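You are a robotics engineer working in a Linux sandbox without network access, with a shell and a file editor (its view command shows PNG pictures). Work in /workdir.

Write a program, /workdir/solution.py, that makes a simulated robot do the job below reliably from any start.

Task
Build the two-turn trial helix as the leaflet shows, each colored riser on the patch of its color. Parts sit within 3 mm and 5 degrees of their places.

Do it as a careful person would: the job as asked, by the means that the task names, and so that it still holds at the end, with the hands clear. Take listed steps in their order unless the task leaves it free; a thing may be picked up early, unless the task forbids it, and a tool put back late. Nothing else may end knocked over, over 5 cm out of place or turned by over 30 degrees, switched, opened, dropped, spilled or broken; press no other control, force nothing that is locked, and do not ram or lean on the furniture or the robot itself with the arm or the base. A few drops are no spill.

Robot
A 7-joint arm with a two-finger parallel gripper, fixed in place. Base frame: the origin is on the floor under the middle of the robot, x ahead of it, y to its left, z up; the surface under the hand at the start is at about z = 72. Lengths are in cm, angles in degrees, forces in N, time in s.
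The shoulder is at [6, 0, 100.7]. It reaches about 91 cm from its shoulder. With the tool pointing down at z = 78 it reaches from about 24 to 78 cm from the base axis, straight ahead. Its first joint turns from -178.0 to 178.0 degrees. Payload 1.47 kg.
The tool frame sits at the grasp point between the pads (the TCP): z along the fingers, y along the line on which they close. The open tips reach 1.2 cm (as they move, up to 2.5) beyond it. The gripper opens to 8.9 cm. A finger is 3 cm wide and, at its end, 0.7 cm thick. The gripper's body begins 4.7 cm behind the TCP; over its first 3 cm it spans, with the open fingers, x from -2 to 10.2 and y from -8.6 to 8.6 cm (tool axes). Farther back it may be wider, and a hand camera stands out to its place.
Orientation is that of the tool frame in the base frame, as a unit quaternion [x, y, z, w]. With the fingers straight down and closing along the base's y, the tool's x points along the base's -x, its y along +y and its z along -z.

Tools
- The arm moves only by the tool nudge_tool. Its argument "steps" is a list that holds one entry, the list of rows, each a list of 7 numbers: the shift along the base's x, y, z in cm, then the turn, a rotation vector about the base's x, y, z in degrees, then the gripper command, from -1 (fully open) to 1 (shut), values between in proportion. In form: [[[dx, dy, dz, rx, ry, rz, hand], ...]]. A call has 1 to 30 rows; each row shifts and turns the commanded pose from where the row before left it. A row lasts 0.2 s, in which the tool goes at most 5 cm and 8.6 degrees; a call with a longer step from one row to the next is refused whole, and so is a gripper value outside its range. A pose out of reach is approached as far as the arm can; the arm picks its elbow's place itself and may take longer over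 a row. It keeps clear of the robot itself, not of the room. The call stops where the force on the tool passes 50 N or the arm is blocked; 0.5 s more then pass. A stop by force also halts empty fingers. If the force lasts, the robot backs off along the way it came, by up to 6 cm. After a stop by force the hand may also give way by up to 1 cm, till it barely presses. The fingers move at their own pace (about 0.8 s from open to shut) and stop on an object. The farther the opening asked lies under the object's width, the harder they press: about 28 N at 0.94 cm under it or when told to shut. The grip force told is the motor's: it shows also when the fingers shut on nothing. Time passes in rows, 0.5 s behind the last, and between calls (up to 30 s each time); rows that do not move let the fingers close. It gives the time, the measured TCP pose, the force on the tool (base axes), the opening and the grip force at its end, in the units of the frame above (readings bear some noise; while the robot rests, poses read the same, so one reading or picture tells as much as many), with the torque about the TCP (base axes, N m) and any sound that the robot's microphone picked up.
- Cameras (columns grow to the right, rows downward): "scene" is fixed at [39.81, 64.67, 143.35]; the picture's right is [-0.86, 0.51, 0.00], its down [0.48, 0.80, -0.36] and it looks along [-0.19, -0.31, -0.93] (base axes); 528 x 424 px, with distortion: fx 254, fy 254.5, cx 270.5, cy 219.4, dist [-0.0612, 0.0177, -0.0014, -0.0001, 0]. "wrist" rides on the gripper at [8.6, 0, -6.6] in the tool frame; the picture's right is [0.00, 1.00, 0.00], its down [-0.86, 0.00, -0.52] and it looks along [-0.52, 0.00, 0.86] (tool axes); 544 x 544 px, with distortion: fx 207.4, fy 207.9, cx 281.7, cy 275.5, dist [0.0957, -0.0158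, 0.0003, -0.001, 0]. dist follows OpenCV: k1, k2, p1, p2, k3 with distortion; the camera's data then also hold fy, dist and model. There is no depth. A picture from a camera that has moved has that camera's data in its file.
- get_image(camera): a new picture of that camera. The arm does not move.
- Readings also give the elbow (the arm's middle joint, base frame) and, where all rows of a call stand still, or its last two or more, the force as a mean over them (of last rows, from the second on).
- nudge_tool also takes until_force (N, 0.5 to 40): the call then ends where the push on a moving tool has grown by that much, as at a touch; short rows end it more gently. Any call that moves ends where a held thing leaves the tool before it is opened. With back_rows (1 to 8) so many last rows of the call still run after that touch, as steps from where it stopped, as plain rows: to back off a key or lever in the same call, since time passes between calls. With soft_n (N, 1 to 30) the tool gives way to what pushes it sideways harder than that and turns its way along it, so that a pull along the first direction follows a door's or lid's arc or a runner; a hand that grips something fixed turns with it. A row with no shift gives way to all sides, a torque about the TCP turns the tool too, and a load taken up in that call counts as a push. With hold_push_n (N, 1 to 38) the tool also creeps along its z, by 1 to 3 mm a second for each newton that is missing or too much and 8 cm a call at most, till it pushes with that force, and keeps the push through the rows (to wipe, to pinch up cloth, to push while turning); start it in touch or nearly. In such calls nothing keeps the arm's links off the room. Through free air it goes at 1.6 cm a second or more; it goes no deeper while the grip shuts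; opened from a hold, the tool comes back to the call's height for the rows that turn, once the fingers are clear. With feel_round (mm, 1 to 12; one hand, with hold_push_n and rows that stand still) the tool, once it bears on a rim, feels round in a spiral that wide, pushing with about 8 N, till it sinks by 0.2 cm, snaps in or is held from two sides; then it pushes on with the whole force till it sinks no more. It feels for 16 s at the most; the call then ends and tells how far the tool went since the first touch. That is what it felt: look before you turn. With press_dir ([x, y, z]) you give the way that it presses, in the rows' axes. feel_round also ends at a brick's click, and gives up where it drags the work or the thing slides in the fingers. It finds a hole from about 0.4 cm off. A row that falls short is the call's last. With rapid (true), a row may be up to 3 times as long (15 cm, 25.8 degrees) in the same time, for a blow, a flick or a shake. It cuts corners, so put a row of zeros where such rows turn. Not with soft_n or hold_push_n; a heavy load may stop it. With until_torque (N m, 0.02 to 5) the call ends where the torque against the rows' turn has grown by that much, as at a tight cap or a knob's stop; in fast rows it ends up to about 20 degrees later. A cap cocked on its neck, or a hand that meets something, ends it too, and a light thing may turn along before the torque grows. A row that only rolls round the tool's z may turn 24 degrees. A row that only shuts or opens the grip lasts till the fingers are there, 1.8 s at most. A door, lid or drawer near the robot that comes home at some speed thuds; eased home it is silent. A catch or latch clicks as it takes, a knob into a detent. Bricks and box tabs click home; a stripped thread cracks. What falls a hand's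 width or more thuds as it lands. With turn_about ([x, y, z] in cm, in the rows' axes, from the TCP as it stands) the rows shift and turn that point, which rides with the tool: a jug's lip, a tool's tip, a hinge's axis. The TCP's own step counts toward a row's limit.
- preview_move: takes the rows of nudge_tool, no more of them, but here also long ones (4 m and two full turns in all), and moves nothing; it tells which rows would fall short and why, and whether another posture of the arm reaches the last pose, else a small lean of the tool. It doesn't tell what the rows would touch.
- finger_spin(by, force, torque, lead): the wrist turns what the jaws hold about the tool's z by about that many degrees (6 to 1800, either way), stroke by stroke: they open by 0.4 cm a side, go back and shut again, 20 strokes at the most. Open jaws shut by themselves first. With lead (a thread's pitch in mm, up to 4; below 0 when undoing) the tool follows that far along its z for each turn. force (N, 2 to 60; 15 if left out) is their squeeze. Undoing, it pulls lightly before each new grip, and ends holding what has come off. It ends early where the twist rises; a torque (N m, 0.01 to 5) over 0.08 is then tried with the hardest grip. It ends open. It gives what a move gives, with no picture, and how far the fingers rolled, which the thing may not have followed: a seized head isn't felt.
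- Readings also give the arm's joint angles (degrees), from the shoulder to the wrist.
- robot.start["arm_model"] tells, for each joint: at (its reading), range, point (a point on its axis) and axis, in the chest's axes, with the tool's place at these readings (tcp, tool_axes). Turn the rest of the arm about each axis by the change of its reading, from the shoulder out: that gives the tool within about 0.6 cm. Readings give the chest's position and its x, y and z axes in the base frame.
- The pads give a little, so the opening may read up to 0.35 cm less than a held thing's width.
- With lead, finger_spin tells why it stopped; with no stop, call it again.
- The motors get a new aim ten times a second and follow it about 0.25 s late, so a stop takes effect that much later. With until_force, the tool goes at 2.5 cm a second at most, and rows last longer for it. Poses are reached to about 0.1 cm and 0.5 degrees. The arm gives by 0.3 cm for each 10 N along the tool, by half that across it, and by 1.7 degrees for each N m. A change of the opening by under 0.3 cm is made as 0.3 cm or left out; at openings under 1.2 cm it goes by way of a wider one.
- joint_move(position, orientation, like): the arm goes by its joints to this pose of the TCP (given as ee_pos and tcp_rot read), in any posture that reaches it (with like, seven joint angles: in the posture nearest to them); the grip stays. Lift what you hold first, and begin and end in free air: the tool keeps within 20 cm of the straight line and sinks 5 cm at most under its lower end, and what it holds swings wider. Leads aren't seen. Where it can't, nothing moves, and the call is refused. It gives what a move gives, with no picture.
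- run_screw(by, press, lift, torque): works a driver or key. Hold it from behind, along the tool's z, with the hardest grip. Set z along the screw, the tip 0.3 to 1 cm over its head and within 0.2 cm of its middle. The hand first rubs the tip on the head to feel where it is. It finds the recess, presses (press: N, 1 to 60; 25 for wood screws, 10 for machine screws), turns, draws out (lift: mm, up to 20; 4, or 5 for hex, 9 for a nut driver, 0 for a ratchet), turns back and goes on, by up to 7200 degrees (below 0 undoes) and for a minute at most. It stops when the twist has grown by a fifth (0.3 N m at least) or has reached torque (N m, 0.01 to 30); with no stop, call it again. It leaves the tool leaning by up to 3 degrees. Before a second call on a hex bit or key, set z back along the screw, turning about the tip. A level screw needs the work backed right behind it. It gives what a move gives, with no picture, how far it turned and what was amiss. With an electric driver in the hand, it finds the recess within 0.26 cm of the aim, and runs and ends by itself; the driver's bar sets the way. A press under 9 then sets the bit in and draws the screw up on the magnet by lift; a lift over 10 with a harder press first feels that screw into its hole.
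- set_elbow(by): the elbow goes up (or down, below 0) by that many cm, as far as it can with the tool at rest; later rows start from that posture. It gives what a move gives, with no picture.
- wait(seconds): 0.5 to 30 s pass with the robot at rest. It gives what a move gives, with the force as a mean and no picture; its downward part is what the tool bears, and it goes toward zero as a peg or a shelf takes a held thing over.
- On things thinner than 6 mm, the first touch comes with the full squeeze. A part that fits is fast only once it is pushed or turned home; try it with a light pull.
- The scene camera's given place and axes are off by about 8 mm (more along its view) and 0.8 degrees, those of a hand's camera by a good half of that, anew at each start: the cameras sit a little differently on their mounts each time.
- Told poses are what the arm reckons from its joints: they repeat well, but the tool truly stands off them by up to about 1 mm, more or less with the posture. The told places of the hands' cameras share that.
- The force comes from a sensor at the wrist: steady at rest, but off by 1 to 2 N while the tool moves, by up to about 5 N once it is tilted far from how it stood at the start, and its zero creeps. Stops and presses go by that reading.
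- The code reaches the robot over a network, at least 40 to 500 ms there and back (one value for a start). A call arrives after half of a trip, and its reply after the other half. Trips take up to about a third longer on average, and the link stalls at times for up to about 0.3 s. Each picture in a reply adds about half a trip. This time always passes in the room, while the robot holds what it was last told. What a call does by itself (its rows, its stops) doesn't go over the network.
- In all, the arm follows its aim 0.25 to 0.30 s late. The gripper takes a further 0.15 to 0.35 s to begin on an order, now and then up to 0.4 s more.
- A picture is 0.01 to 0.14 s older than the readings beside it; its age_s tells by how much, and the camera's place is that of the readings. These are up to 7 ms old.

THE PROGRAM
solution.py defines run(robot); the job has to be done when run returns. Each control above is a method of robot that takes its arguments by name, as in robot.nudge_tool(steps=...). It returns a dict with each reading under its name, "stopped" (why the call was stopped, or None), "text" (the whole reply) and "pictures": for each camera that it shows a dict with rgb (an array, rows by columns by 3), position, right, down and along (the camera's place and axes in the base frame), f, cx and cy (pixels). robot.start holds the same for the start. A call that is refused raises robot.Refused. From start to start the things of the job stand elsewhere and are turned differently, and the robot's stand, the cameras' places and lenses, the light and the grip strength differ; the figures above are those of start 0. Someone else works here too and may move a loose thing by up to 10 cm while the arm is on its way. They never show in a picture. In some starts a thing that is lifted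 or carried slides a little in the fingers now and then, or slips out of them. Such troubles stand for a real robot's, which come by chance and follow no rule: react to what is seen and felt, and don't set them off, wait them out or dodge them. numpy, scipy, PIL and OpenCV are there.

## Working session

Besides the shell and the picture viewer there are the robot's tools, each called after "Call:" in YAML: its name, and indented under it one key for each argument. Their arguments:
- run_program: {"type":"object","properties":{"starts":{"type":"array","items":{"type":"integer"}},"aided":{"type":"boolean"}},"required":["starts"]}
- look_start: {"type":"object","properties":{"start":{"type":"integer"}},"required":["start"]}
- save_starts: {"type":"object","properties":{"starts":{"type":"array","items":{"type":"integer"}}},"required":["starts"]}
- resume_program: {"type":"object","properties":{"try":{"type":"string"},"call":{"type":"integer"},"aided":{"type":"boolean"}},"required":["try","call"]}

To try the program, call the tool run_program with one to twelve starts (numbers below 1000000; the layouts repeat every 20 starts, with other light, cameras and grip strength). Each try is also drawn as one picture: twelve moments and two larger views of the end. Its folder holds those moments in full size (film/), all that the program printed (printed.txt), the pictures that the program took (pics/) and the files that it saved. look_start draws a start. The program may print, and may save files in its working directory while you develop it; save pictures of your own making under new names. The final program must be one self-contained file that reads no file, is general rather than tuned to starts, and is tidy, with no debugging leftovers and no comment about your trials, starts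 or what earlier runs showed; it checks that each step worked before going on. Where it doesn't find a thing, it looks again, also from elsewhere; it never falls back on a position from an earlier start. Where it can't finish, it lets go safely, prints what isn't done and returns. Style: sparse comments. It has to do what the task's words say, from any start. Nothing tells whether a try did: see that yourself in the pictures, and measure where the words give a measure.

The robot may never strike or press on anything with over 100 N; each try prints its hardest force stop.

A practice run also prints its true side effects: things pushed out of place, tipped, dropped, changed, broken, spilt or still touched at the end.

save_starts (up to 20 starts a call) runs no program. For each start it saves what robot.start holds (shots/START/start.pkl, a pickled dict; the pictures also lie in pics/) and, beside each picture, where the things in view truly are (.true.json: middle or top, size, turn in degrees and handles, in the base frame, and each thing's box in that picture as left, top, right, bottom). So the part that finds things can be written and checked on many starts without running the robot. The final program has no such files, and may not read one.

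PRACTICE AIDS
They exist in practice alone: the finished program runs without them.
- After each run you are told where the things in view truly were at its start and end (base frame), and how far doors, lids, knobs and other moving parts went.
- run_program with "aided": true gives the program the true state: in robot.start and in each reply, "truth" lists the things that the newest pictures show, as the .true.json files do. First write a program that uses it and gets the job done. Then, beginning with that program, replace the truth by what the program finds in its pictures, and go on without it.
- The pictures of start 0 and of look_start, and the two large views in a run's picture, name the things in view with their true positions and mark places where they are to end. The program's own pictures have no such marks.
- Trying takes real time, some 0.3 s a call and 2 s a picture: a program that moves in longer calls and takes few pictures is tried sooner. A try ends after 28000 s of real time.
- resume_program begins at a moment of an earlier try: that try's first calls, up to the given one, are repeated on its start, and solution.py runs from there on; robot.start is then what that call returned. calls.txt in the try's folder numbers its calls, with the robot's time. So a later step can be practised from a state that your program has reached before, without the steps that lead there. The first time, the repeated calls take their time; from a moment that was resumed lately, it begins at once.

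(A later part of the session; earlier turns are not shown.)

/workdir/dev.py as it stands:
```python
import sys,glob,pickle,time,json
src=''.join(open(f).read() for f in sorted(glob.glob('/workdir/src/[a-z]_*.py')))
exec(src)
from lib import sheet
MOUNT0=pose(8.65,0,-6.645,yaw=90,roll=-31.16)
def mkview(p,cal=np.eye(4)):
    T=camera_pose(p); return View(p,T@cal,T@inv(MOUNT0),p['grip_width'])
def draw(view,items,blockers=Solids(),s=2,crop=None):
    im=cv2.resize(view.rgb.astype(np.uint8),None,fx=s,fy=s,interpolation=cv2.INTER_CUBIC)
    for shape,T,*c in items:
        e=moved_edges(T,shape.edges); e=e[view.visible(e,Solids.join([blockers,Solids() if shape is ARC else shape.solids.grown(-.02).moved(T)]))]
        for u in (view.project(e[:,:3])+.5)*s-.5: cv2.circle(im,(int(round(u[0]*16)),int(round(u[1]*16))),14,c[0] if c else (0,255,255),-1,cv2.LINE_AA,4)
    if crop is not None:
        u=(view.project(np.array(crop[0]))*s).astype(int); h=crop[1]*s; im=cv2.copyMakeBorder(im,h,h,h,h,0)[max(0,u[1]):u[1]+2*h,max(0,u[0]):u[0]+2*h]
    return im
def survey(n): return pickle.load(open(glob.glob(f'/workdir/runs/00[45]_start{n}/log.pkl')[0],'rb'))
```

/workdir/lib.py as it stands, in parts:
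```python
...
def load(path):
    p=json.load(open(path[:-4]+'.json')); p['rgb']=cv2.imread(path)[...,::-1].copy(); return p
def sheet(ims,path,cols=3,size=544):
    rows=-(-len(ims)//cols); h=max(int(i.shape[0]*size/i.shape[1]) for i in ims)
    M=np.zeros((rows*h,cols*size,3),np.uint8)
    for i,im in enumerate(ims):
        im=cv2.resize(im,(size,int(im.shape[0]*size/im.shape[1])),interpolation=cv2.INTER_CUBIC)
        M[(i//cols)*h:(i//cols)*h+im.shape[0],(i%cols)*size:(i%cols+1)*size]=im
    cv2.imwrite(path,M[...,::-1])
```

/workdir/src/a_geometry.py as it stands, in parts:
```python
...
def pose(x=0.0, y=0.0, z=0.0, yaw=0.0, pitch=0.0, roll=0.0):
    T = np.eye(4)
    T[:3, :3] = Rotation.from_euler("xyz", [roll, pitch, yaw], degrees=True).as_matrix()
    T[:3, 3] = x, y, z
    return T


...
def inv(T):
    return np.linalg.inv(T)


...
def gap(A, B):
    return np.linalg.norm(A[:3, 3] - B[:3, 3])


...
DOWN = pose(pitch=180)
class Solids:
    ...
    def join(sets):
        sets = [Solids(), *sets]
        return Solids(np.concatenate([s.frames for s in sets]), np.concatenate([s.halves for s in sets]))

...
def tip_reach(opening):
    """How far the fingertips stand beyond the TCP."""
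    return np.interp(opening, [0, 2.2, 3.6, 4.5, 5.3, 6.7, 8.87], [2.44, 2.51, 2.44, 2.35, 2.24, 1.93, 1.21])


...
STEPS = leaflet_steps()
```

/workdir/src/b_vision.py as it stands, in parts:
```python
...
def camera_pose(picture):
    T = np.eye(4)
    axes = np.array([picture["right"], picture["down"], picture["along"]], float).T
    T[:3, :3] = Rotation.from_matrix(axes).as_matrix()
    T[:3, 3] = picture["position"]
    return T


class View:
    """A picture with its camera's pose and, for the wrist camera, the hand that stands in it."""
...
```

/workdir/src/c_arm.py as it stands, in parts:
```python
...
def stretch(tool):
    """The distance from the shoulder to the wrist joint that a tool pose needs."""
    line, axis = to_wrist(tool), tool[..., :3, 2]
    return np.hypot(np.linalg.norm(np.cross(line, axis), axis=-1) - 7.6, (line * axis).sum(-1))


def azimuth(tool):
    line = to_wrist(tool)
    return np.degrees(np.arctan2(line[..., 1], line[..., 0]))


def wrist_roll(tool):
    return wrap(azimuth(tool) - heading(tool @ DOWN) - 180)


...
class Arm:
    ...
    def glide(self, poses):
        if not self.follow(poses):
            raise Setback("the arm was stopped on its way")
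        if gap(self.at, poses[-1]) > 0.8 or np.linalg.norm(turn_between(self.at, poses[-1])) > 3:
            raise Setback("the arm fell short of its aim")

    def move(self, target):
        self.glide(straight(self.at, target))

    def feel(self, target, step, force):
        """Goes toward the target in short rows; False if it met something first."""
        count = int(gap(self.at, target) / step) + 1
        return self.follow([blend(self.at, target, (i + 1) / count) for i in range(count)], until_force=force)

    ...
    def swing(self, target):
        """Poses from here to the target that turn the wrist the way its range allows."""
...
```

View /workdir/runs/006_start0/film.png

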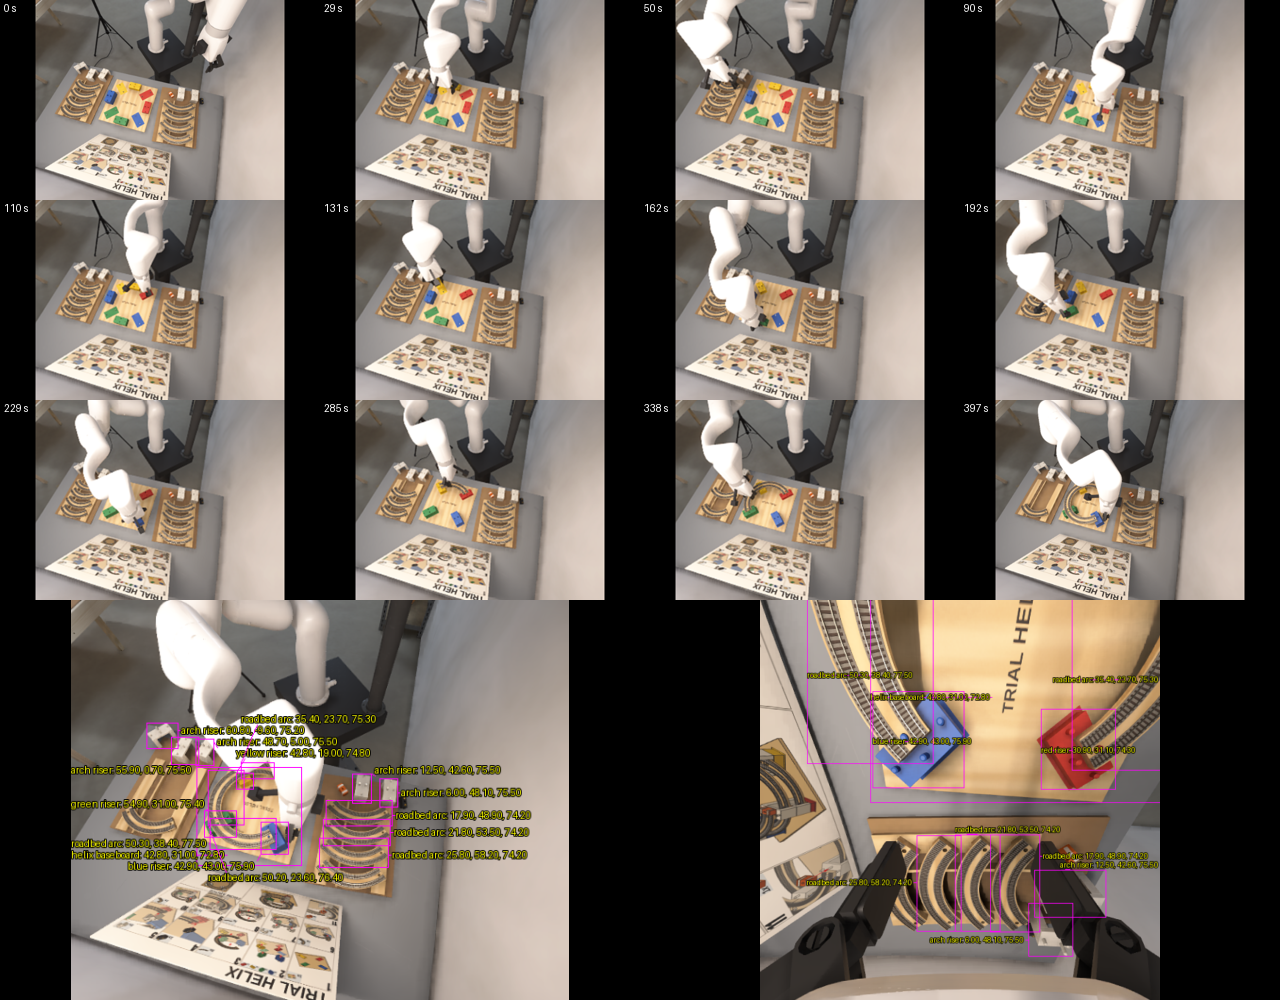

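```bash
cd /workdir && cat > an.py <<'EOF'
from dev import *
from lib import load
import os
def rundir(r): return glob.glob(f'/workdir/runs/{r}*')[0]
def snaps(r): return pickle.load(open(rundir(r)+'/dbg.pkl','rb'))
def pic(r,c):
    f=glob.glob(rundir(r)+f'/pics/{c:03d}_*.png'); return load(f[0]) if f else None
SH={s.name:s for s,_ in STEPS}
def viewat(r,c,S=None):
    S=S or snaps(r); s=[x for x in S if x[0]=='look' and x[1]==c][0][2]; p=pic(r,c); T=camera_pose(p)
    return View(p,T@s['err'],T@inv(s['mount']),s['opening']),s
def f(v,n=2): return '('+' '.join(f'{x:.{n}f}' for x in np.ravel(v))+')'
def dd(A,B):
    D=inv(A)@B; return f(D[:3,3])+f(Rotation.from_matrix(D[:3,:3]).as_rotvec(degrees=True),1)
EOF
python3 -c "
from an import *
S=snaps('006')
for x in S:
    if x[0]=='nudge' and x[1] in (166,167,185,186): print(x[1],x[3]['text'][:900],'\n')
print(os.listdir(rundir('006')+'/pics')[:6])
st=pickle.load(open('shots/0/start.pkl','rb'))
cmd=np.array(st['ee_pos'],float); last=None
for x in S[:135]:
    if x[0]=='nudge':
        last=x[3]; d=np.sum(x[2]['steps'][0],0)[:3]; cmd=cmd+d
        if last['stopped']: cmd=np.array(last['ee_pos'],float); print('   stop')
    elif x[1]>30:
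        v,s=viewat('006',x[1],S); print(x[1],'ee-pic',f(last['ee_pos']-v.tool[:3,3]),'pic-cmd',f(v.tool[:3,3]-cmd),'last move',f(d))
"
```

```text
167 time: 351.2
ee_pos: [74.63, 21.41, 86.82]
tcp_rot: [0.937, -0.344, 0.061, 0.02]
ft_force: [0.5, -0.4, 0.2]
wrist_torque: [0.05, 0.09, 0.0]
grip_width: 8.87
finger_force: 0.1
joint angles: [175.5, -80.2, -89.5, 43.6, -90.8, 95.8, 79.0]
elbow: [35.18, 3.0, 105.81]
out of reach, approached as far as the arm can: row 3 (row 3: joint 1 at its end (1 is at the shoulder); short by 1.4 cm and 0.0 degrees)
joints allow a turn about the tool's z of: [90.0, -250.0]
chest position: [0.01, 0.01, 100.7]
chest axes: [[1.0, 0.0, 0.0], [0.0, 1.0, 0.0], [0.0, 0.0, 1.0]] 

185 time: 389.5
ee_pos: [35.08, 43.88, 85.44]
tcp_rot: [0.937, -0.346, 0.053, 0.015]
ft_force: [0.4, -0.2, 0.1]
wrist_torque: [0.04, 0.06, 0.0]
grip_width: 8.87
finger_force: 0.1
joint angles: [175.2, -65.6, -91.9, 106.8, -71.4, 86.1, 141.0]
elbow: [33.09, 2.99, 112.6]
out of reach, approached as far as the arm can: row 8 (row 8: joint 1 at its end (1 is at the shoulder); short by 4.1 cm and 2.0 degrees)
joints allow a turn about the tool's z of: [30.0, -310.0]
chest position: [0.01, 0.01, 100.7]
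chest axes: [[1.0, 0.0, 0.0], [0.0, 1.0, 0.0], [0.0, 0.0, 1.0]] 

186 time: 393.4
ee_pos: [34.95, 43.85, 85.46]
tcp_rot: [0.935, -0.35, 0.053, 0.015]
ft_force: [0.4, -0.3, 0.2]
wrist_torque: [0.05, 0.07, 0.01]
grip_width: 8.87
finger_force: 0.1
joint angles: [175.2, -65.5, -91.8, 107.0, -71.3, 86.1, 141.6]
elbow: [33.1, 2.99, 112.69]
out of reach, approached as far as the arm can: row 1 (row 1: joint 1 at its end (1 is at the shoulder); short by 0.4 cm and 0.0 degrees)
joints allow a turn about the tool's z of: [30.0, -310.0]
chest position: [0.01, 0.01, 100.7]
chest axes: [[1.0, 0.0, 0.0], [0.0, 1.0, 0.0], [0.0, 0.0, 1.0]] 

['122_wrist.png', '170_wrist.png', '105_wrist.json', '073_wrist.json', '168_wrist.json', '016_wrist.json']Traceback (most recent call last):
  File "<string>", line 14, in <module>
    v,s=viewat('006',x[1],S); print(x[1],'ee-pic',f(last['ee_pos']-v.tool[:3,3]),'pic-cmd',f(v.tool[:3,3]-cmd),'last move',f(d))
        ~~~~~~^^^^^^^^^^^^^^
  File "/workdir/an.py", line 10, in viewat
    S=S or snaps(r); s=[x for x in S if x[0]=='look' and x[1]==c][0][2]; p=pic(r,c); T=camera_pose(p)
                                                                                       ~~~~~~~~~~~^^^
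  File "<string>", line 374, in camera_pose
TypeError: 'NoneType' object is not subscriptable
```

```bash
cd /workdir && ls runs/006_start0/pics | head -8; head -12 runs/006_start0/calls.txt | cut -c1-150; python3 -c "
from an import *
S=snaps('006'); p=None
for x in S:
    if x[0]=='nudge':
        r=x[3]; q=np.array(r['joint angles']); T=pose(*r['ee_pos']); T[:3,:3]=Rotation.from_quat(r['tcp_rot']).as_matrix()
        if p is None or abs(q-p).max()>25: print(x[1],len(x[2]['steps'][0]),f(q,0),'elbow z',r['elbow'][2],'az %.0f roll %.0f stretch %.0f'%(azimuth(T),wrist_roll(T),stretch(T))); p=q
"
```

```text
000_scene.json
000_scene.png
000_wrist.json
000_wrist.png
004_wrist.json
004_wrist.png
008_wrist.json
008_wrist.png
1 9.1 s nudge_tool
2 13.7 s nudge_tool
3 14.0 s get_image
4 21.2 s nudge_tool
5 23.6 s nudge_tool
6 24.0 s get_image
7 29.2 s nudge_tool
8 29.4 s get_image
9 32.7 s nudge_tool
10 33.0 s get_image
11 37.3 s nudge_tool
12 37.6 s get_image
1 30 (58 -2 -3 112 0 70 55) elbow z 130.2 az 55 roll 55 stretch 46
2 19 (59 13 -11 120 4 48 90) elbow z 128.09 az 48 roll 93 stretch 43
4 30 (25 16 -4 115 29 58 -122) elbow z 127.31 az 19 roll -106 stretch 45
7 20 (41 2 -4 148 9 14 -16) elbow z 129.7 az 36 roll -9 stretch 30
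9 11 (46 6 -3 113 -0 71 -2) elbow z 129.19 az 43 roll -2 stretch 46
11 10 (41 -42 -6 169 -3 42 -6) elbow z 125.8 az 35 roll -9 stretch 20
13 10 (34 -23 -34 152 -7 38 -38) elbow z 129.38 az -1 roll -45 stretch 28
15 8 (30 16 -49 117 30 50 -80) elbow z 127.9 az -17 roll -62 stretch 44
17 10 (31 37 -39 89 36 57 -63) elbow z 121.8 az 1 roll -44 stretch 54
19 8 (60 14 -44 120 23 41 -43) elbow z 128.1 az 17 roll -27 stretch 43
21 8 (77 2 -38 132 4 35 -7) elbow z 129.9 az 40 roll -5 stretch 38
23 10 (94 7 -31 126 -1 37 19) elbow z 129.3 az 64 roll 19 stretch 40
27 10 (118 -0 -18 132 -15 42 66) elbow z 130.0 az 102 roll 57 stretch 38
29 10 (106 -33 -30 159 -33 45 57) elbow z 127.8 az 79 roll 35 stretch 24
31 13 (102 24 -50 123 25 45 -10) elbow z 126.09 az 54 roll 8 stretch 42
38 14 (122 17 -68 142 28 34 32) elbow z 128.22 az 52 roll 52 stretch 32
48 12 (144 24 -98 149 27 38 67) elbow z 127.7 az 44 roll 88 stretch 29
52 15 (118 24 -70 149 32 27 66) elbow z 126.79 az 44 roll 90 stretch 29
55 30 (148 -4 -124 143 7 31 -71) elbow z 129.68 az 23 roll -66 stretch 33
66 28 (176 -55 -116 90 -52 69 116) elbow z 115.7 az 41 roll 87 stretch 53
73 15 (160 -63 -107 97 -63 71 68) elbow z 112.6 az 32 roll 33 stretch 50
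91 12 (139 -62 -94 114 -65 76 24) elbow z 114.18 az 27 roll -18 stretch 44
98 16 (174 -68 -100 98 -69 78 -2) elbow z 110.9 az 50 roll -39 stretch 50
120 28 (135 -56 -110 99 -56 67 86) elbow z 115.41 az 7 roll 53 stretch 50
127 30 (124 -66 -84 141 -70 75 -32) elbow z 113.11 az 34 roll -81 stretch 31
138 15 (144 -74 -99 82 -72 83 -91) elbow z 108.01 az 11 roll -124 stretch 55
140 22 (111 -64 -92 104 -63 71 -12) elbow z 113.29 az -7 roll -51 stretch 48
144 8 (103 -61 -82 129 -64 66 7) elbow z 115.61 az 7 roll -38 stretch 37
146 22 (159 -77 -101 63 -72 86 -95) elbow z 106.51 az 13 roll -121 stretch 60
153 21 (139 -61 -98 114 -66 72 23) elbow z 114.2 az 26 roll -18 stretch 43
165 19 (174 -84 -91 46 -93 92 80) elbow z 103.59 az 20 roll 60 stretch 63
168 9 (143 -84 -88 83 -84 93 92) elbow z 104.2 az 11 roll 56 stretch 55
175 15 (170 -81 -88 88 -81 92 124) elbow z 105.42 az 41 roll 87 stretch 53
```

```bash
cd /workdir && sed -i 's/{c:03d}/{c+1:03d}/' an.py && python3 -c "
from an import *
S=snaps('006')
st=pickle.load(open('shots/0/start.pkl','rb'))
cmd=np.array(st['ee_pos'],float); last=None
for x in S[:164]:
    if x[0]=='nudge':
        last=x[3]; d=np.sum(x[2]['steps'][0],0)[:3]; cmd=cmd+d
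        if last['stopped']: print('   stop: ee-cmd',f(last['ee_pos']-cmd),f(last['ft_force'],1),f(last['wrist_torque'])); cmd=np.array(last['ee_pos'],float)
    elif x[1]>20:
        v,s=viewat('006',x[1],S); print(x[1],'ee-pic',f(last['ee_pos']-v.tool[:3,3]),'pic-cmd',f(v.tool[:3,3]-cmd),'last move',f(d))
print([x[3]['text'] for x in S if x[1]==78][0])
"
```

```text
22 ee-pic (-26.58 26.98 0.00) pic-cmd (26.52 -27.00 -0.01) last move (-13.26 13.56 0.01)Traceback (most recent call last):
  File "<string>", line 11, in <module>
    v,s=viewat('006',x[1],S); print(x[1],'ee-pic',f(last['ee_pos']-v.tool[:3,3]),'pic-cmd',f(v.tool[:3,3]-cmd),'last move',f(d))
        ~~~~~~^^^^^^^^^^^^^^
  File "/workdir/an.py", line 10, in viewat
    S=S or snaps(r); s=[x for x in S if x[0]=='look' and x[1]==c][0][2]; p=pic(r,c); T=camera_pose(p)
                                                                                       ~~~~~~~~~~~^^^
  File "<string>", line 374, in camera_pose
TypeError: 'NoneType' object is not subscriptable
```

```bash
cd /workdir && python3 - <<'EOF'
s=open('an.py').read()
i=s.index('def pic('); j=s.index('SH=')
s=s[:i]+'''def pic(r,c,S=None):
    S=S or snaps(r); k=[x[1] for x in S if x[0]=='look'].index(c)
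    fs=sorted((f for f in glob.glob(rundir(r)+'/pics/*.png') if '/000_' not in f),key=lambda f:int(os.path.basename(f).split('_')[0]))
    return load(fs[k])
'''+s[j:]
s=s.replace("p=pic(r,c);","p=pic(r,c,S);")
open('an.py','w').write(s)
EOF
python3 -c "
from an import *
S=snaps('006')
st=pickle.load(open('shots/0/start.pkl','rb'))
cmd=np.array(st['ee_pos'],float); last=None
for x in S[:164]:
    if x[0]=='nudge':
        last=x[3]; d=np.sum(x[2]['steps'][0],0)[:3]; cmd=cmd+d
        if last['stopped']: print('   stop: ee-cmd',f(last['ee_pos']-cmd),f(last['ft_force'],1),f(last['wrist_torque'])); cmd=np.array(last['ee_pos'],float)
    elif x[1]>20:
        v,s=viewat('006',x[1],S); print(x[1],'ee-pic',f(last['ee_pos']-v.tool[:3,3]),'pic-cmd',f(v.tool[:3,3]-cmd),'last move',f(d))
print([x[3]['text'] for x in S if x[1]==78][0])
"
```

```text
22 ee-pic (-0.00 -0.14 -0.02) pic-cmd (-0.06 0.12 0.02) last move (-13.26 13.56 0.01)
24 ee-pic (0.01 -0.16 0.00) pic-cmd (-0.05 0.14 0.05) last move (-13.33 13.62 -0.03)
26 ee-pic (0.04 -0.13 0.01) pic-cmd (-0.02 0.14 0.03) last move (-13.32 13.54 -0.03)
28 ee-pic (-0.02 -0.17 -0.01) pic-cmd (-0.00 0.10 0.04) last move (-15.71 -12.57 0.02)
30 ee-pic (0.04 -0.17 -0.02) pic-cmd (-0.05 0.16 0.02) last move (13.99 -14.24 -0.01)
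32 ee-pic (0.04 -0.13 -0.01) pic-cmd (-0.05 0.11 0.02) last move (19.82 7.44 -7.39)
39 ee-pic (-0.01 -0.14 -0.03) pic-cmd (0.05 0.19 -0.03) last move (-3.84 -8.07 0.90)
41 ee-pic (-0.00 -0.14 0.00) pic-cmd (0.07 0.23 -0.05) last move (0.14 -0.24 -2.07)
   stop: ee-cmd (0.01 -0.04 0.21) (0.0 -1.5 1.2) (-0.05 0.06 0.06)
47 ee-pic (0.01 -0.16 -0.00) pic-cmd (-0.02 0.26 -0.01) last move (0.00 0.00 0.00)
49 ee-pic (-0.08 -0.16 -0.01) pic-cmd (0.03 0.18 -0.00) last move (3.61 -8.27 0.28)
57 ee-pic (0.08 -0.09 0.02) pic-cmd (-0.23 0.14 -0.08) last move (0.00 0.00 -2.40)
59 ee-pic (0.09 -0.11 -0.01) pic-cmd (-0.24 0.19 -0.01) last move (0.10 -0.06 -1.95)
   stop: ee-cmd (-0.05 -0.06 0.17) (0.4 -1.4 0.0) (-0.01 0.03 0.02)
65 ee-pic (0.05 -0.10 0.01) pic-cmd (-0.13 0.24 -0.03) last move (0.00 0.00 0.00)
67 ee-pic (-0.06 -0.13 -0.01) pic-cmd (0.00 0.30 0.00) last move (8.64 20.50 1.06)
74 ee-pic (-0.04 -0.15 0.05) pic-cmd (-0.06 0.37 -0.09) last move (3.54 -8.60 0.87)
76 ee-pic (-0.02 -0.12 0.03) pic-cmd (-0.08 0.34 -0.05) last move (-0.06 -0.06 -2.02)
   stop: ee-cmd (-0.15 0.09 0.81) (-0.2 -0.6 0.4) (-0.02 0.08 0.02)
80 ee-pic (0.01 -0.16 0.02) pic-cmd (-0.02 0.17 -0.01) last move (0.00 0.00 0.63)
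   stop: ee-cmd (0.04 -0.13 0.84) (-0.2 -1.0 0.5) (0.04 0.07 0.01)
84 ee-pic (0.00 -0.15 0.01) pic-cmd (0.01 0.15 -0.08) last move (0.00 0.00 0.54)
   stop: ee-cmd (-0.02 -0.15 0.08) (0.5 -1.0 0.1) (0.01 0.03 -0.02)
90 ee-pic (-0.02 -0.15 0.00) pic-cmd (0.02 0.22 -0.01) last move (0.00 0.00 0.00)
92 ee-pic (0.06 -0.13 0.05) pic-cmd (-0.00 0.22 -0.06) last move (-3.80 -8.20 1.21)
99 ee-pic (0.05 -0.10 -0.01) pic-cmd (-0.13 0.21 -0.11) last move (-7.89 20.36 0.96)
101 ee-pic (0.04 -0.06 -0.00) pic-cmd (-0.09 0.17 -0.05) last move (-0.08 -0.18 -2.09)
   stop: ee-cmd (0.04 0.09 0.94) (0.1 -0.4 0.6) (0.05 0.06 0.02)
105 ee-pic (0.07 -0.09 0.03) pic-cmd (-0.10 0.10 -0.07) last move (0.00 0.00 0.50)
   stop: ee-cmd (0.06 -0.15 0.89) (0.5 -0.9 0.2) (-0.03 0.08 0.01)
109 ee-pic (0.08 -0.12 0.04) pic-cmd (-0.08 0.15 0.05) last move (0.00 0.00 0.59)
   stop: ee-cmd (0.07 0.01 1.05) (0.3 -0.2 0.4) (-0.04 0.07 0.02)
113 ee-pic (0.10 -0.12 -0.08) pic-cmd (-0.10 0.07 -0.01) last move (0.00 0.00 0.45)
   stop: ee-cmd (0.03 -0.05 0.10) (1.2 -0.5 0.2) (0.00 0.09 0.02)
119 ee-pic (0.06 -0.10 0.00) pic-cmd (-0.09 0.07 -0.01) last move (0.00 0.00 0.00)
121 ee-pic (-0.08 -0.12 -0.03) pic-cmd (0.02 0.15 0.02) last move (19.96 -35.33 -2.19)
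129 ee-pic (0.05 -0.04 -0.00) pic-cmd (0.05 -0.00 0.05) last move (-3.15 1.64 -1.04)
131 ee-pic (0.05 -0.03 -0.01) pic-cmd (0.02 0.03 0.04) last move (0.17 -0.07 -1.66)
   stop: ee-cmd (0.18 0.05 0.20) (0.1 0.0 0.0) (-0.01 0.00 0.01)
137 ee-pic (0.06 -0.03 0.00) pic-cmd (-0.11 0.00 0.02) last move (0.00 0.00 0.00)
139 ee-pic (0.06 -0.06 -0.01) pic-cmd (-0.13 -0.03 -0.04) last move (32.61 -10.58 -1.45)
141 ee-pic (0.03 -0.16 0.03) pic-cmd (-0.07 0.13 -0.04) last move (-3.91 -15.01 7.31)
143 ee-pic (0.03 -0.17 0.00) pic-cmd (-0.02 0.15 -0.01) last move (2.19 13.26 0.00)
145 ee-pic (-0.00 -0.18 0.04) pic-cmd (0.00 0.11 -0.02) last move (-13.51 -2.01 -0.03)
147 ee-pic (0.06 -0.08 -0.01) pic-cmd (-0.06 0.02 -0.05) last move (19.52 7.98 -7.33)
154 ee-pic (0.04 -0.14 0.05) pic-cmd (0.10 0.12 -0.01) last move (-20.20 6.12 3.60)
156 ee-pic (0.05 -0.13 0.04) pic-cmd (0.06 0.16 -0.00) last move (-0.11 0.05 -1.66)
158 ee-pic (0.04 -0.14 0.03) pic-cmd (0.08 0.19 -0.01) last move (0.01 -0.04 -0.11)
   stop: ee-cmd (0.17 -0.06 0.25) (0.4 -0.7 0.1) (0.04 0.10 0.01)
164 ee-pic (0.04 -0.16 0.02) pic-cmd (-0.09 0.20 -0.02) last move (0.00 0.00 0.00)
time: 174.4
ee_pos: [54.78, 31.06, 77.84]
tcp_rot: [1.0, -0.005, 0.003, 0.002]
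ft_force: [-0.2, -0.6, 0.4]
wrist_torque: [-0.02, 0.08, 0.02]
grip_width: 4.0
finger_force: 28.0
joint angles: [160.8, -64.6, -109.7, 97.0, -65.8, 69.3, 69.5]
elbow: [33.3, -4.32, 111.7]
joints allow a turn about the tool's z of: [110.0, -240.0]
chest position: [0.01, 0.01, 100.7]
chest axes: [[1.0, 0.0, 0.0], [0.0, 1.0, 0.0], [0.0, 0.0, 1.0]]
stopped in row 10: the force on the tool changed by as much as was asked; the commanded pose now lies on the row's line, as far along as the tool got
```

```bash
cd /workdir && python3 -c "
from an import *
S=snaps('006')
for x in S:
    if x[0]=='nudge' and x[1] in (122,123,124,125,126,148,149,150,151,170,171,172,173):
        r=x[3]; print(x[1],len(x[2]['steps'][0]),f(np.sum(x[2]['steps'][0],0)[:6]),r['time'],r['ee_pos'],r['ft_force'],r['wrist_torque'],r['grip_width'],[l for l in r['text'].split('\n') if ':' not in l[:22]])
ims=[]
for c in (121,129,131,139,154,156):
    v,s=viewat('006',c,S); nxt=[x[2] for x in S if x[0]=='look' and x[1]>c][0]
    held=[p for p in s['parts'] if p[3]]
    items=[(SH[held[0][0]],v.tool@s['in_hand'])] if held else [(SH[k],T) for k,T,h,_ in s['parts'] if gap(T,v.tool)<12]
    ims.append(draw(v,items))
sheet(ims,'v/a.png',3,660)
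"
```

```text
122 2 (0.01 -0.13 -0.03 -1.29 0.71 0.24) 252.1 [62.74, 7.65, 82.01] [0.4, -0.2, 0.0] [0.03, 0.05, 0.01] 5.2 ["joints allow a turn about the tool's z of: [110.0, -260.0]"]
123 3 (0.00 0.00 0.00 0.00 0.00 0.00) 253.5 [62.74, 7.66, 82.0] [0.3, -0.2, 0.1] [0.02, 0.04, 0.01] 5.2 ["joints allow a turn about the tool's z of: [110.0, -260.0]"]
124 15 (0.08 0.13 -5.92 -0.08 -0.02 0.26) 257.4 [62.93, 7.86, 76.29] [0.4, -0.2, 1.8] [0.08, 0.0, 0.0] 5.2 ["joints allow a turn about the tool's z of: [110.0, -260.0]"]
125 3 (0.00 0.00 0.00 0.00 0.00 0.00) 259.4 [63.05, 8.0, 76.43] [1.3, 0.9, 3.7] [0.14, -0.04, 0.02] 4.03 ["joints allow a turn about the tool's z of: [110.0, -260.0]"]
126 2 (0.00 0.00 2.50 0.00 0.00 0.00) 260.7 [62.88, 7.84, 78.72] [0.2, -0.4, -0.4] [0.06, 0.03, 0.0] 4.03 ["joints allow a turn about the tool's z of: [110.0, -260.0]"]
148 2 (-0.00 -0.01 0.00 -1.79 -0.26 -0.04) 311.3 [71.4, 16.31, 81.98] [0.4, -0.4, 0.1] [0.07, 0.08, 0.01] 5.2 ["joints allow a turn about the tool's z of: [280.0, -80.0]"]
149 3 (0.00 0.00 0.00 0.00 0.00 0.00) 312.8 [71.4, 16.3, 81.98] [0.5, -0.5, 0.0] [0.09, 0.08, 0.01] 5.2 ["joints allow a turn about the tool's z of: [280.0, -80.0]"]
150 15 (-0.07 0.08 -5.91 -0.09 0.21 -0.05) 316.6 [71.46, 16.51, 76.26] [0.5, -0.1, 2.8] [0.1, -0.02, 0.03] 5.2 ["joints allow a turn about the tool's z of: [270.0, -80.0]"]
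151 3 (0.00 0.00 0.00 0.00 0.00 0.00) 318.4 [71.48, 16.57, 76.42] [1.4, 0.8, 4.2] [0.16, -0.04, 0.0] 4.03 ["joints allow a turn about the tool's z of: [270.0, -80.0]"]
170 2 (0.01 -0.11 -0.00 -0.01 0.08 -0.17) 356.7 [66.69, 11.6, 82.04] [0.5, -0.1, 0.1] [0.01, 0.07, 0.01] 5.2 ["joints allow a turn about the tool's z of: [80.0, -260.0]"]
171 3 (0.00 0.00 0.00 0.00 0.00 0.00) 358.1 [66.69, 11.6, 82.04] [0.3, -0.1, 0.1] [0.02, 0.05, 0.01] 5.2 ["joints allow a turn about the tool's z of: [80.0, -260.0]"]
172 15 (0.03 0.15 -5.95 0.14 0.07 -0.23) 361.9 [66.67, 11.72, 76.07] [0.4, -0.3, -0.2] [0.05, 0.06, 0.01] 5.2 ["joints allow a turn about the tool's z of: [80.0, -260.0]"]
173 3 (0.00 0.00 0.00 0.00 0.00 0.00) 364.0 [66.67, 11.73, 76.11] [0.6, -0.3, 0.3] [0.04, 0.06, 0.02] 4.03 ["joints allow a turn about the tool's z of: [80.0, -260.0]"]
```

View /workdir/v/a.png

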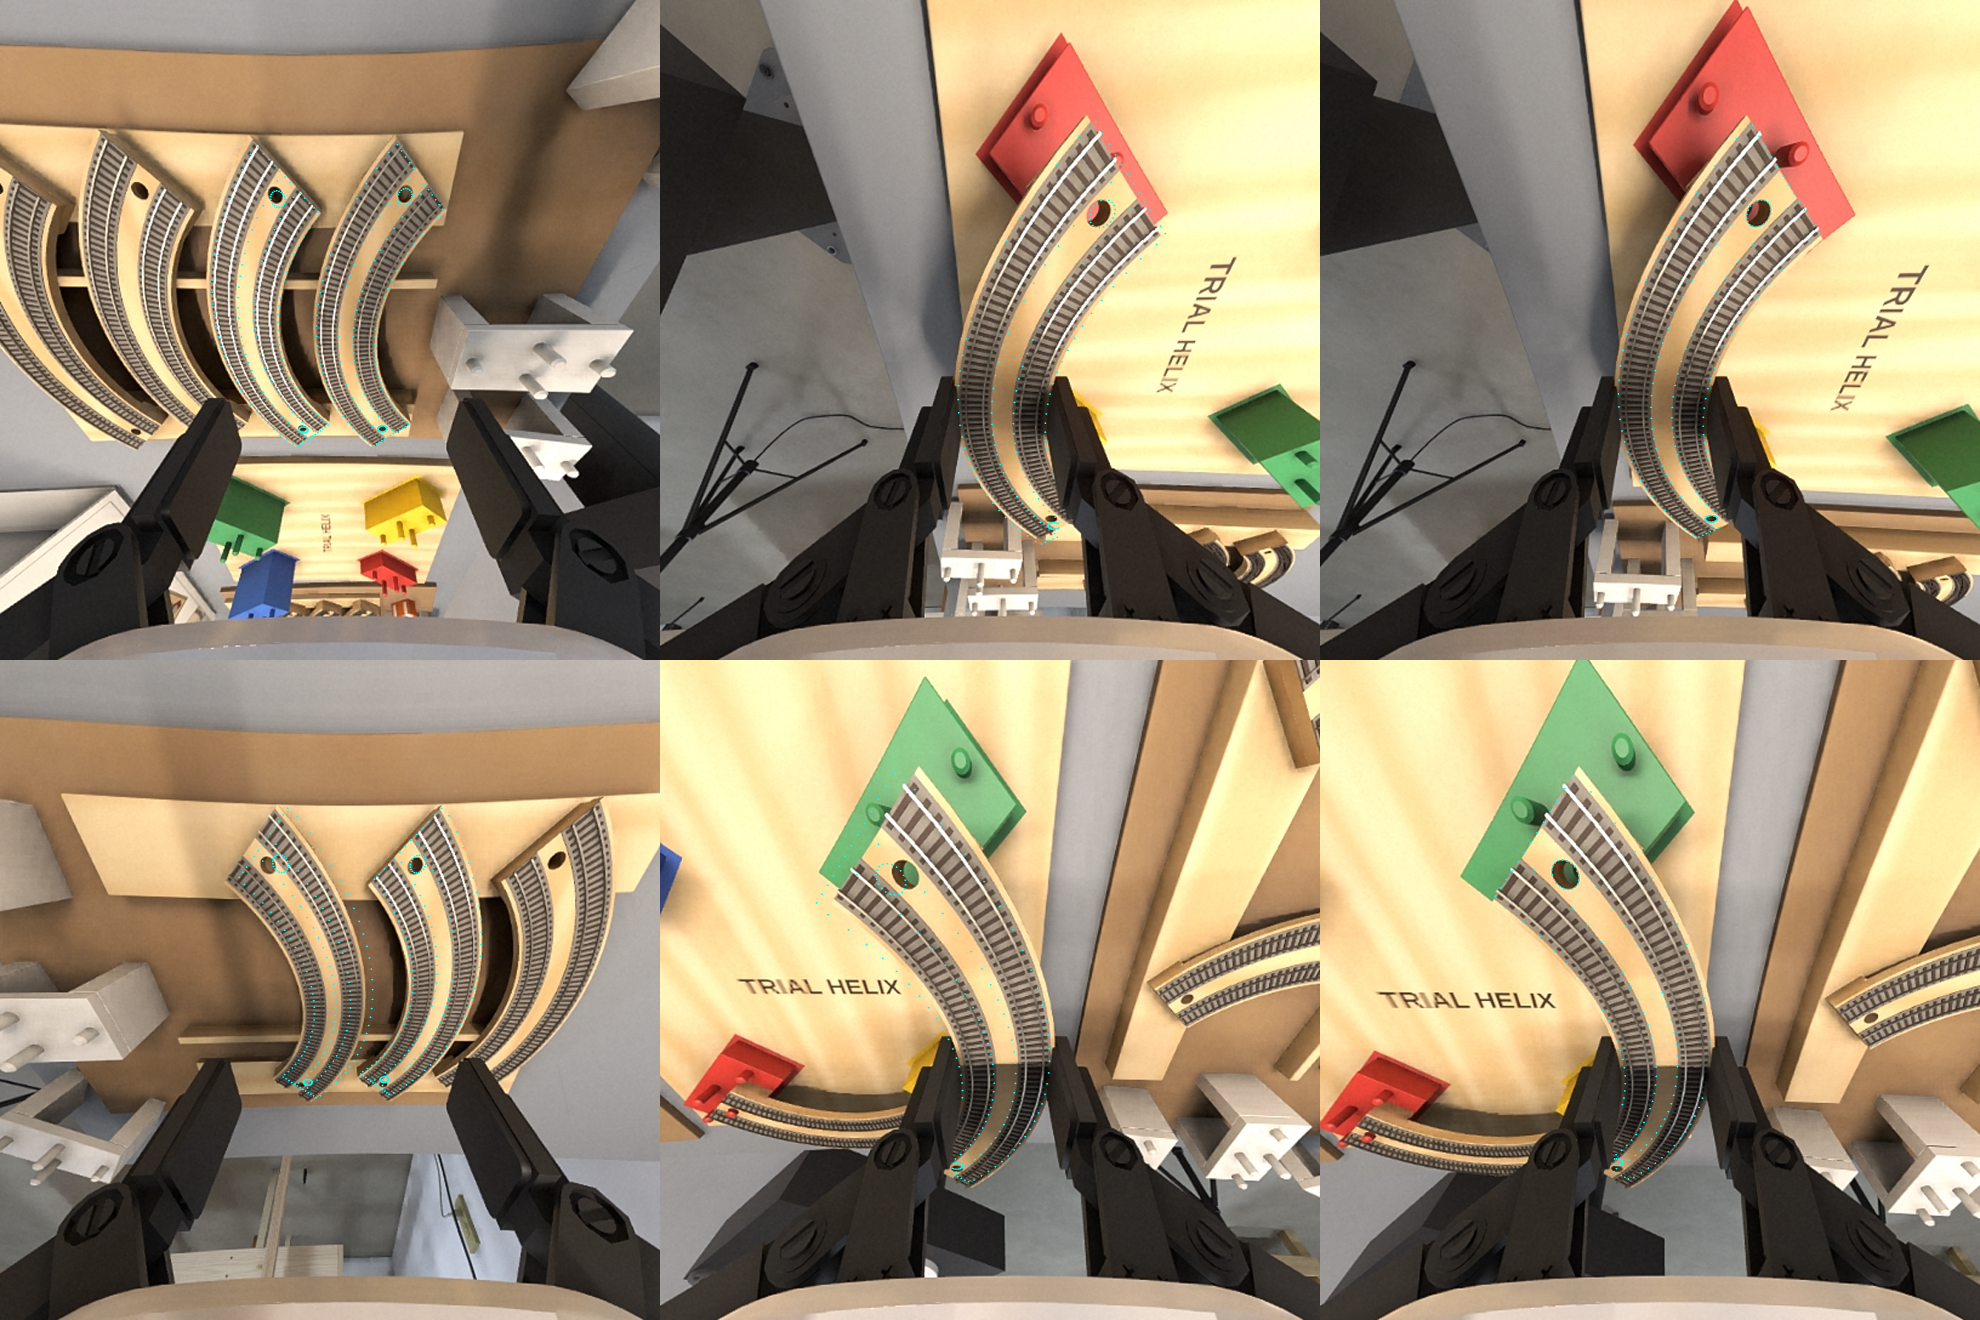

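```bash
cd /workdir && cat src/a_geometry.py src/b_vision.py src/c_arm.py > solution.py && cat >> solution.py <<'EOF'
def run(robot):
    arm=Arm(robot)
    F=pose(42.8,31.0,72,45)
    def tool(x,z,yaw=0): return F@pose(x,-14,z+tip_reach(5.2),yaw)@pose(yaw=90)@DOWN
    arm.asked=5.2
    arm.glide(arm.swing(tool(-26,20)))
    arm.move(tool(-26,2))
    x0=-26
    for d in (0.25,0.5,0.7,0.9,1.2,1.5,1.9,2.4,3.0,3.6,4.2,5.0):
        arm.move(tool(x0,-d)); z=arm.at[2,3]
        ok=arm.feel(tool(-18,-d),0.08 if d>.3 else .2,2.5)
        x=(inv(F)@arm.at)[0,3]
        print(d,round(72+tip_reach(5.2)-z,2),ok,round(x,2),round(arm.at[2,3]-z,2))
        x0=x-1.0; arm.move(tool(x0,-d))
    arm.move(tool(x0,10))
    r=robot.set_elbow(by=30); print(r['text'])
    r=robot.set_elbow(by=30); print(r['text'])
EOF
```

```text
(no output)
```

Call:
run_program:
  starts: [0]
  aided: true

```text
start 0: the program ran to its end; ended at 88 s after 42 calls; force stops 0; side effects: none; picture: runs/007_start0/film.png
truly, at the start (base frame, cm): helix baseboard middle [42.8, 31.0, 72.8], turned -45.0 degrees; red riser middle [34.7, 39.1, 74.3], turned 45.0 degrees; yellow riser middle [34.7, 22.9, 74.8], turned -45.0 degrees; green riser middle [51.4, 39.4, 75.4], turned -45.0 degrees; blue riser middle [50.9, 22.8, 75.9], turned 45.0 degrees; arch riser middle [6.0, 48.1, 75.5], turned 50.0 degrees; arch riser middle [12.5, 42.6, 75.5], turned 50.0 degrees; arch riser middle [48.7, 5.0, 75.5], turned 39.0 degrees; arch riser middle [55.9, 0.7, 75.5], turned 45.0 degrees; arch riser middle [60.8, -9.6, 75.2], turned -166.0 degrees; roadbed arc middle [17.9, 48.9, 74.2], turned -40.0 degrees; roadbed arc middle [61.7, 6.6, 74.2], turned -45.0 degrees; roadbed arc middle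 [21.8, 53.5, 74.2], turned -40.0 degrees; roadbed arc middle [66.0, 10.9, 74.2], turned -45.0 degrees; roadbed arc middle [25.8, 58.2, 74.2], turned -40.0 degrees; roadbed arc middle [70.3, 15.2, 74.2], turned -45.0 degrees
truly, at the end (base frame, cm): helix baseboard middle [42.8, 31.0, 72.8], turned -45.0 degrees; red riser middle [34.7, 39.1, 74.3], turned 45.0 degrees; yellow riser middle [34.7, 22.9, 74.8], turned -45.0 degrees; green riser middle [51.4, 39.4, 75.4], turned -45.0 degrees; blue riser middle [50.9, 22.8, 75.9], turned 45.0 degrees; arch riser middle [6.0, 48.1, 75.5], turned 50.0 degrees; arch riser middle [12.5, 42.6, 75.5], turned 50.0 degrees; arch riser middle [48.7, 5.0, 75.5], turned 39.0 degrees; arch riser middle [55.9, 0.7, 75.5], turned 45.0 degrees; arch riser middle [60.8, -9.6, 75.2], turned -166.0 degrees; roadbed arc middle [17.9, 48.9, 74.2], turned -40.0 degrees; roadbed arc middle [61.7, 6.6, 74.2], turned -45.0 degrees; roadbed arc middle [21.8, 53.5, 74.2], turned -40.0 degrees; roadbed arc middle [66.0, 10.9, 74.2], turned -45.0 degrees; roadbed arc middle [25.8, 58.2, 74.2], turned -40.0 degrees; roadbed arc middle [70.3, 15.2, 74.2], turned -45.0 degrees
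0.25 0.25 False -23.86 -0.01
0.5 0.53 False -23.84 0.02
0.7 0.72 False -24.01 0.05
0.9 0.9 False -24.62 -0.03
1.2 1.19 False -24.63 0.03
1.5 1.51 False -24.64 -0.09
1.9 1.81 False -24.65 -0.04
2.4 2.37 False -24.67 -0.04
3.0 2.97 False -24.64 -0.02
3.6 3.58 False -24.64 -0.04
4.2 4.17 False -24.81 0.01
5.0 5.05 False -25.59 0.07
time: 86.4
ee_pos: [33.92, 2.25, 84.27]
tcp_rot: [0.924, -0.383, 0.001, 0.0]
ft_force: [0.3, -0.2, -0.1]
wrist_torque: [0.03, 0.05, 0.0]
grip_width: 5.2
finger_force: 0.0
joint angles: [11.9, -26.5, -8.1, 164.4, -5.5, 41.9, 53.8]
elbow: [-2.11, -2.51, 129.2]
out of reach, approached as far as the arm can: row 1
chest position: [0.01, 0.01, 100.7]
chest axes: [[1.0, 0.0, 0.0], [0.0, 1.0, 0.0], [0.0, 0.0, 1.0]]
time: 87.5
ee_pos: [33.92, 2.25, 84.27]
tcp_rot: [0.924, -0.383, 0.001, 0.0]
ft_force: [0.4, -0.2, -0.1]
wrist_torque: [0.03, 0.07, 0.0]
grip_width: 5.2
finger_force: 0.1
joint angles: [11.9, -26.5, -8.1, 164.4, -5.5, 41.9, 53.8]
elbow: [-2.11, -2.51, 129.2]
out of reach, approached as far as the arm can: row 1
chest position: [0.01, 0.01, 100.7]
chest axes: [[1.0, 0.0, 0.0], [0.0, 1.0, 0.0], [0.0, 0.0, 1.0]]
```

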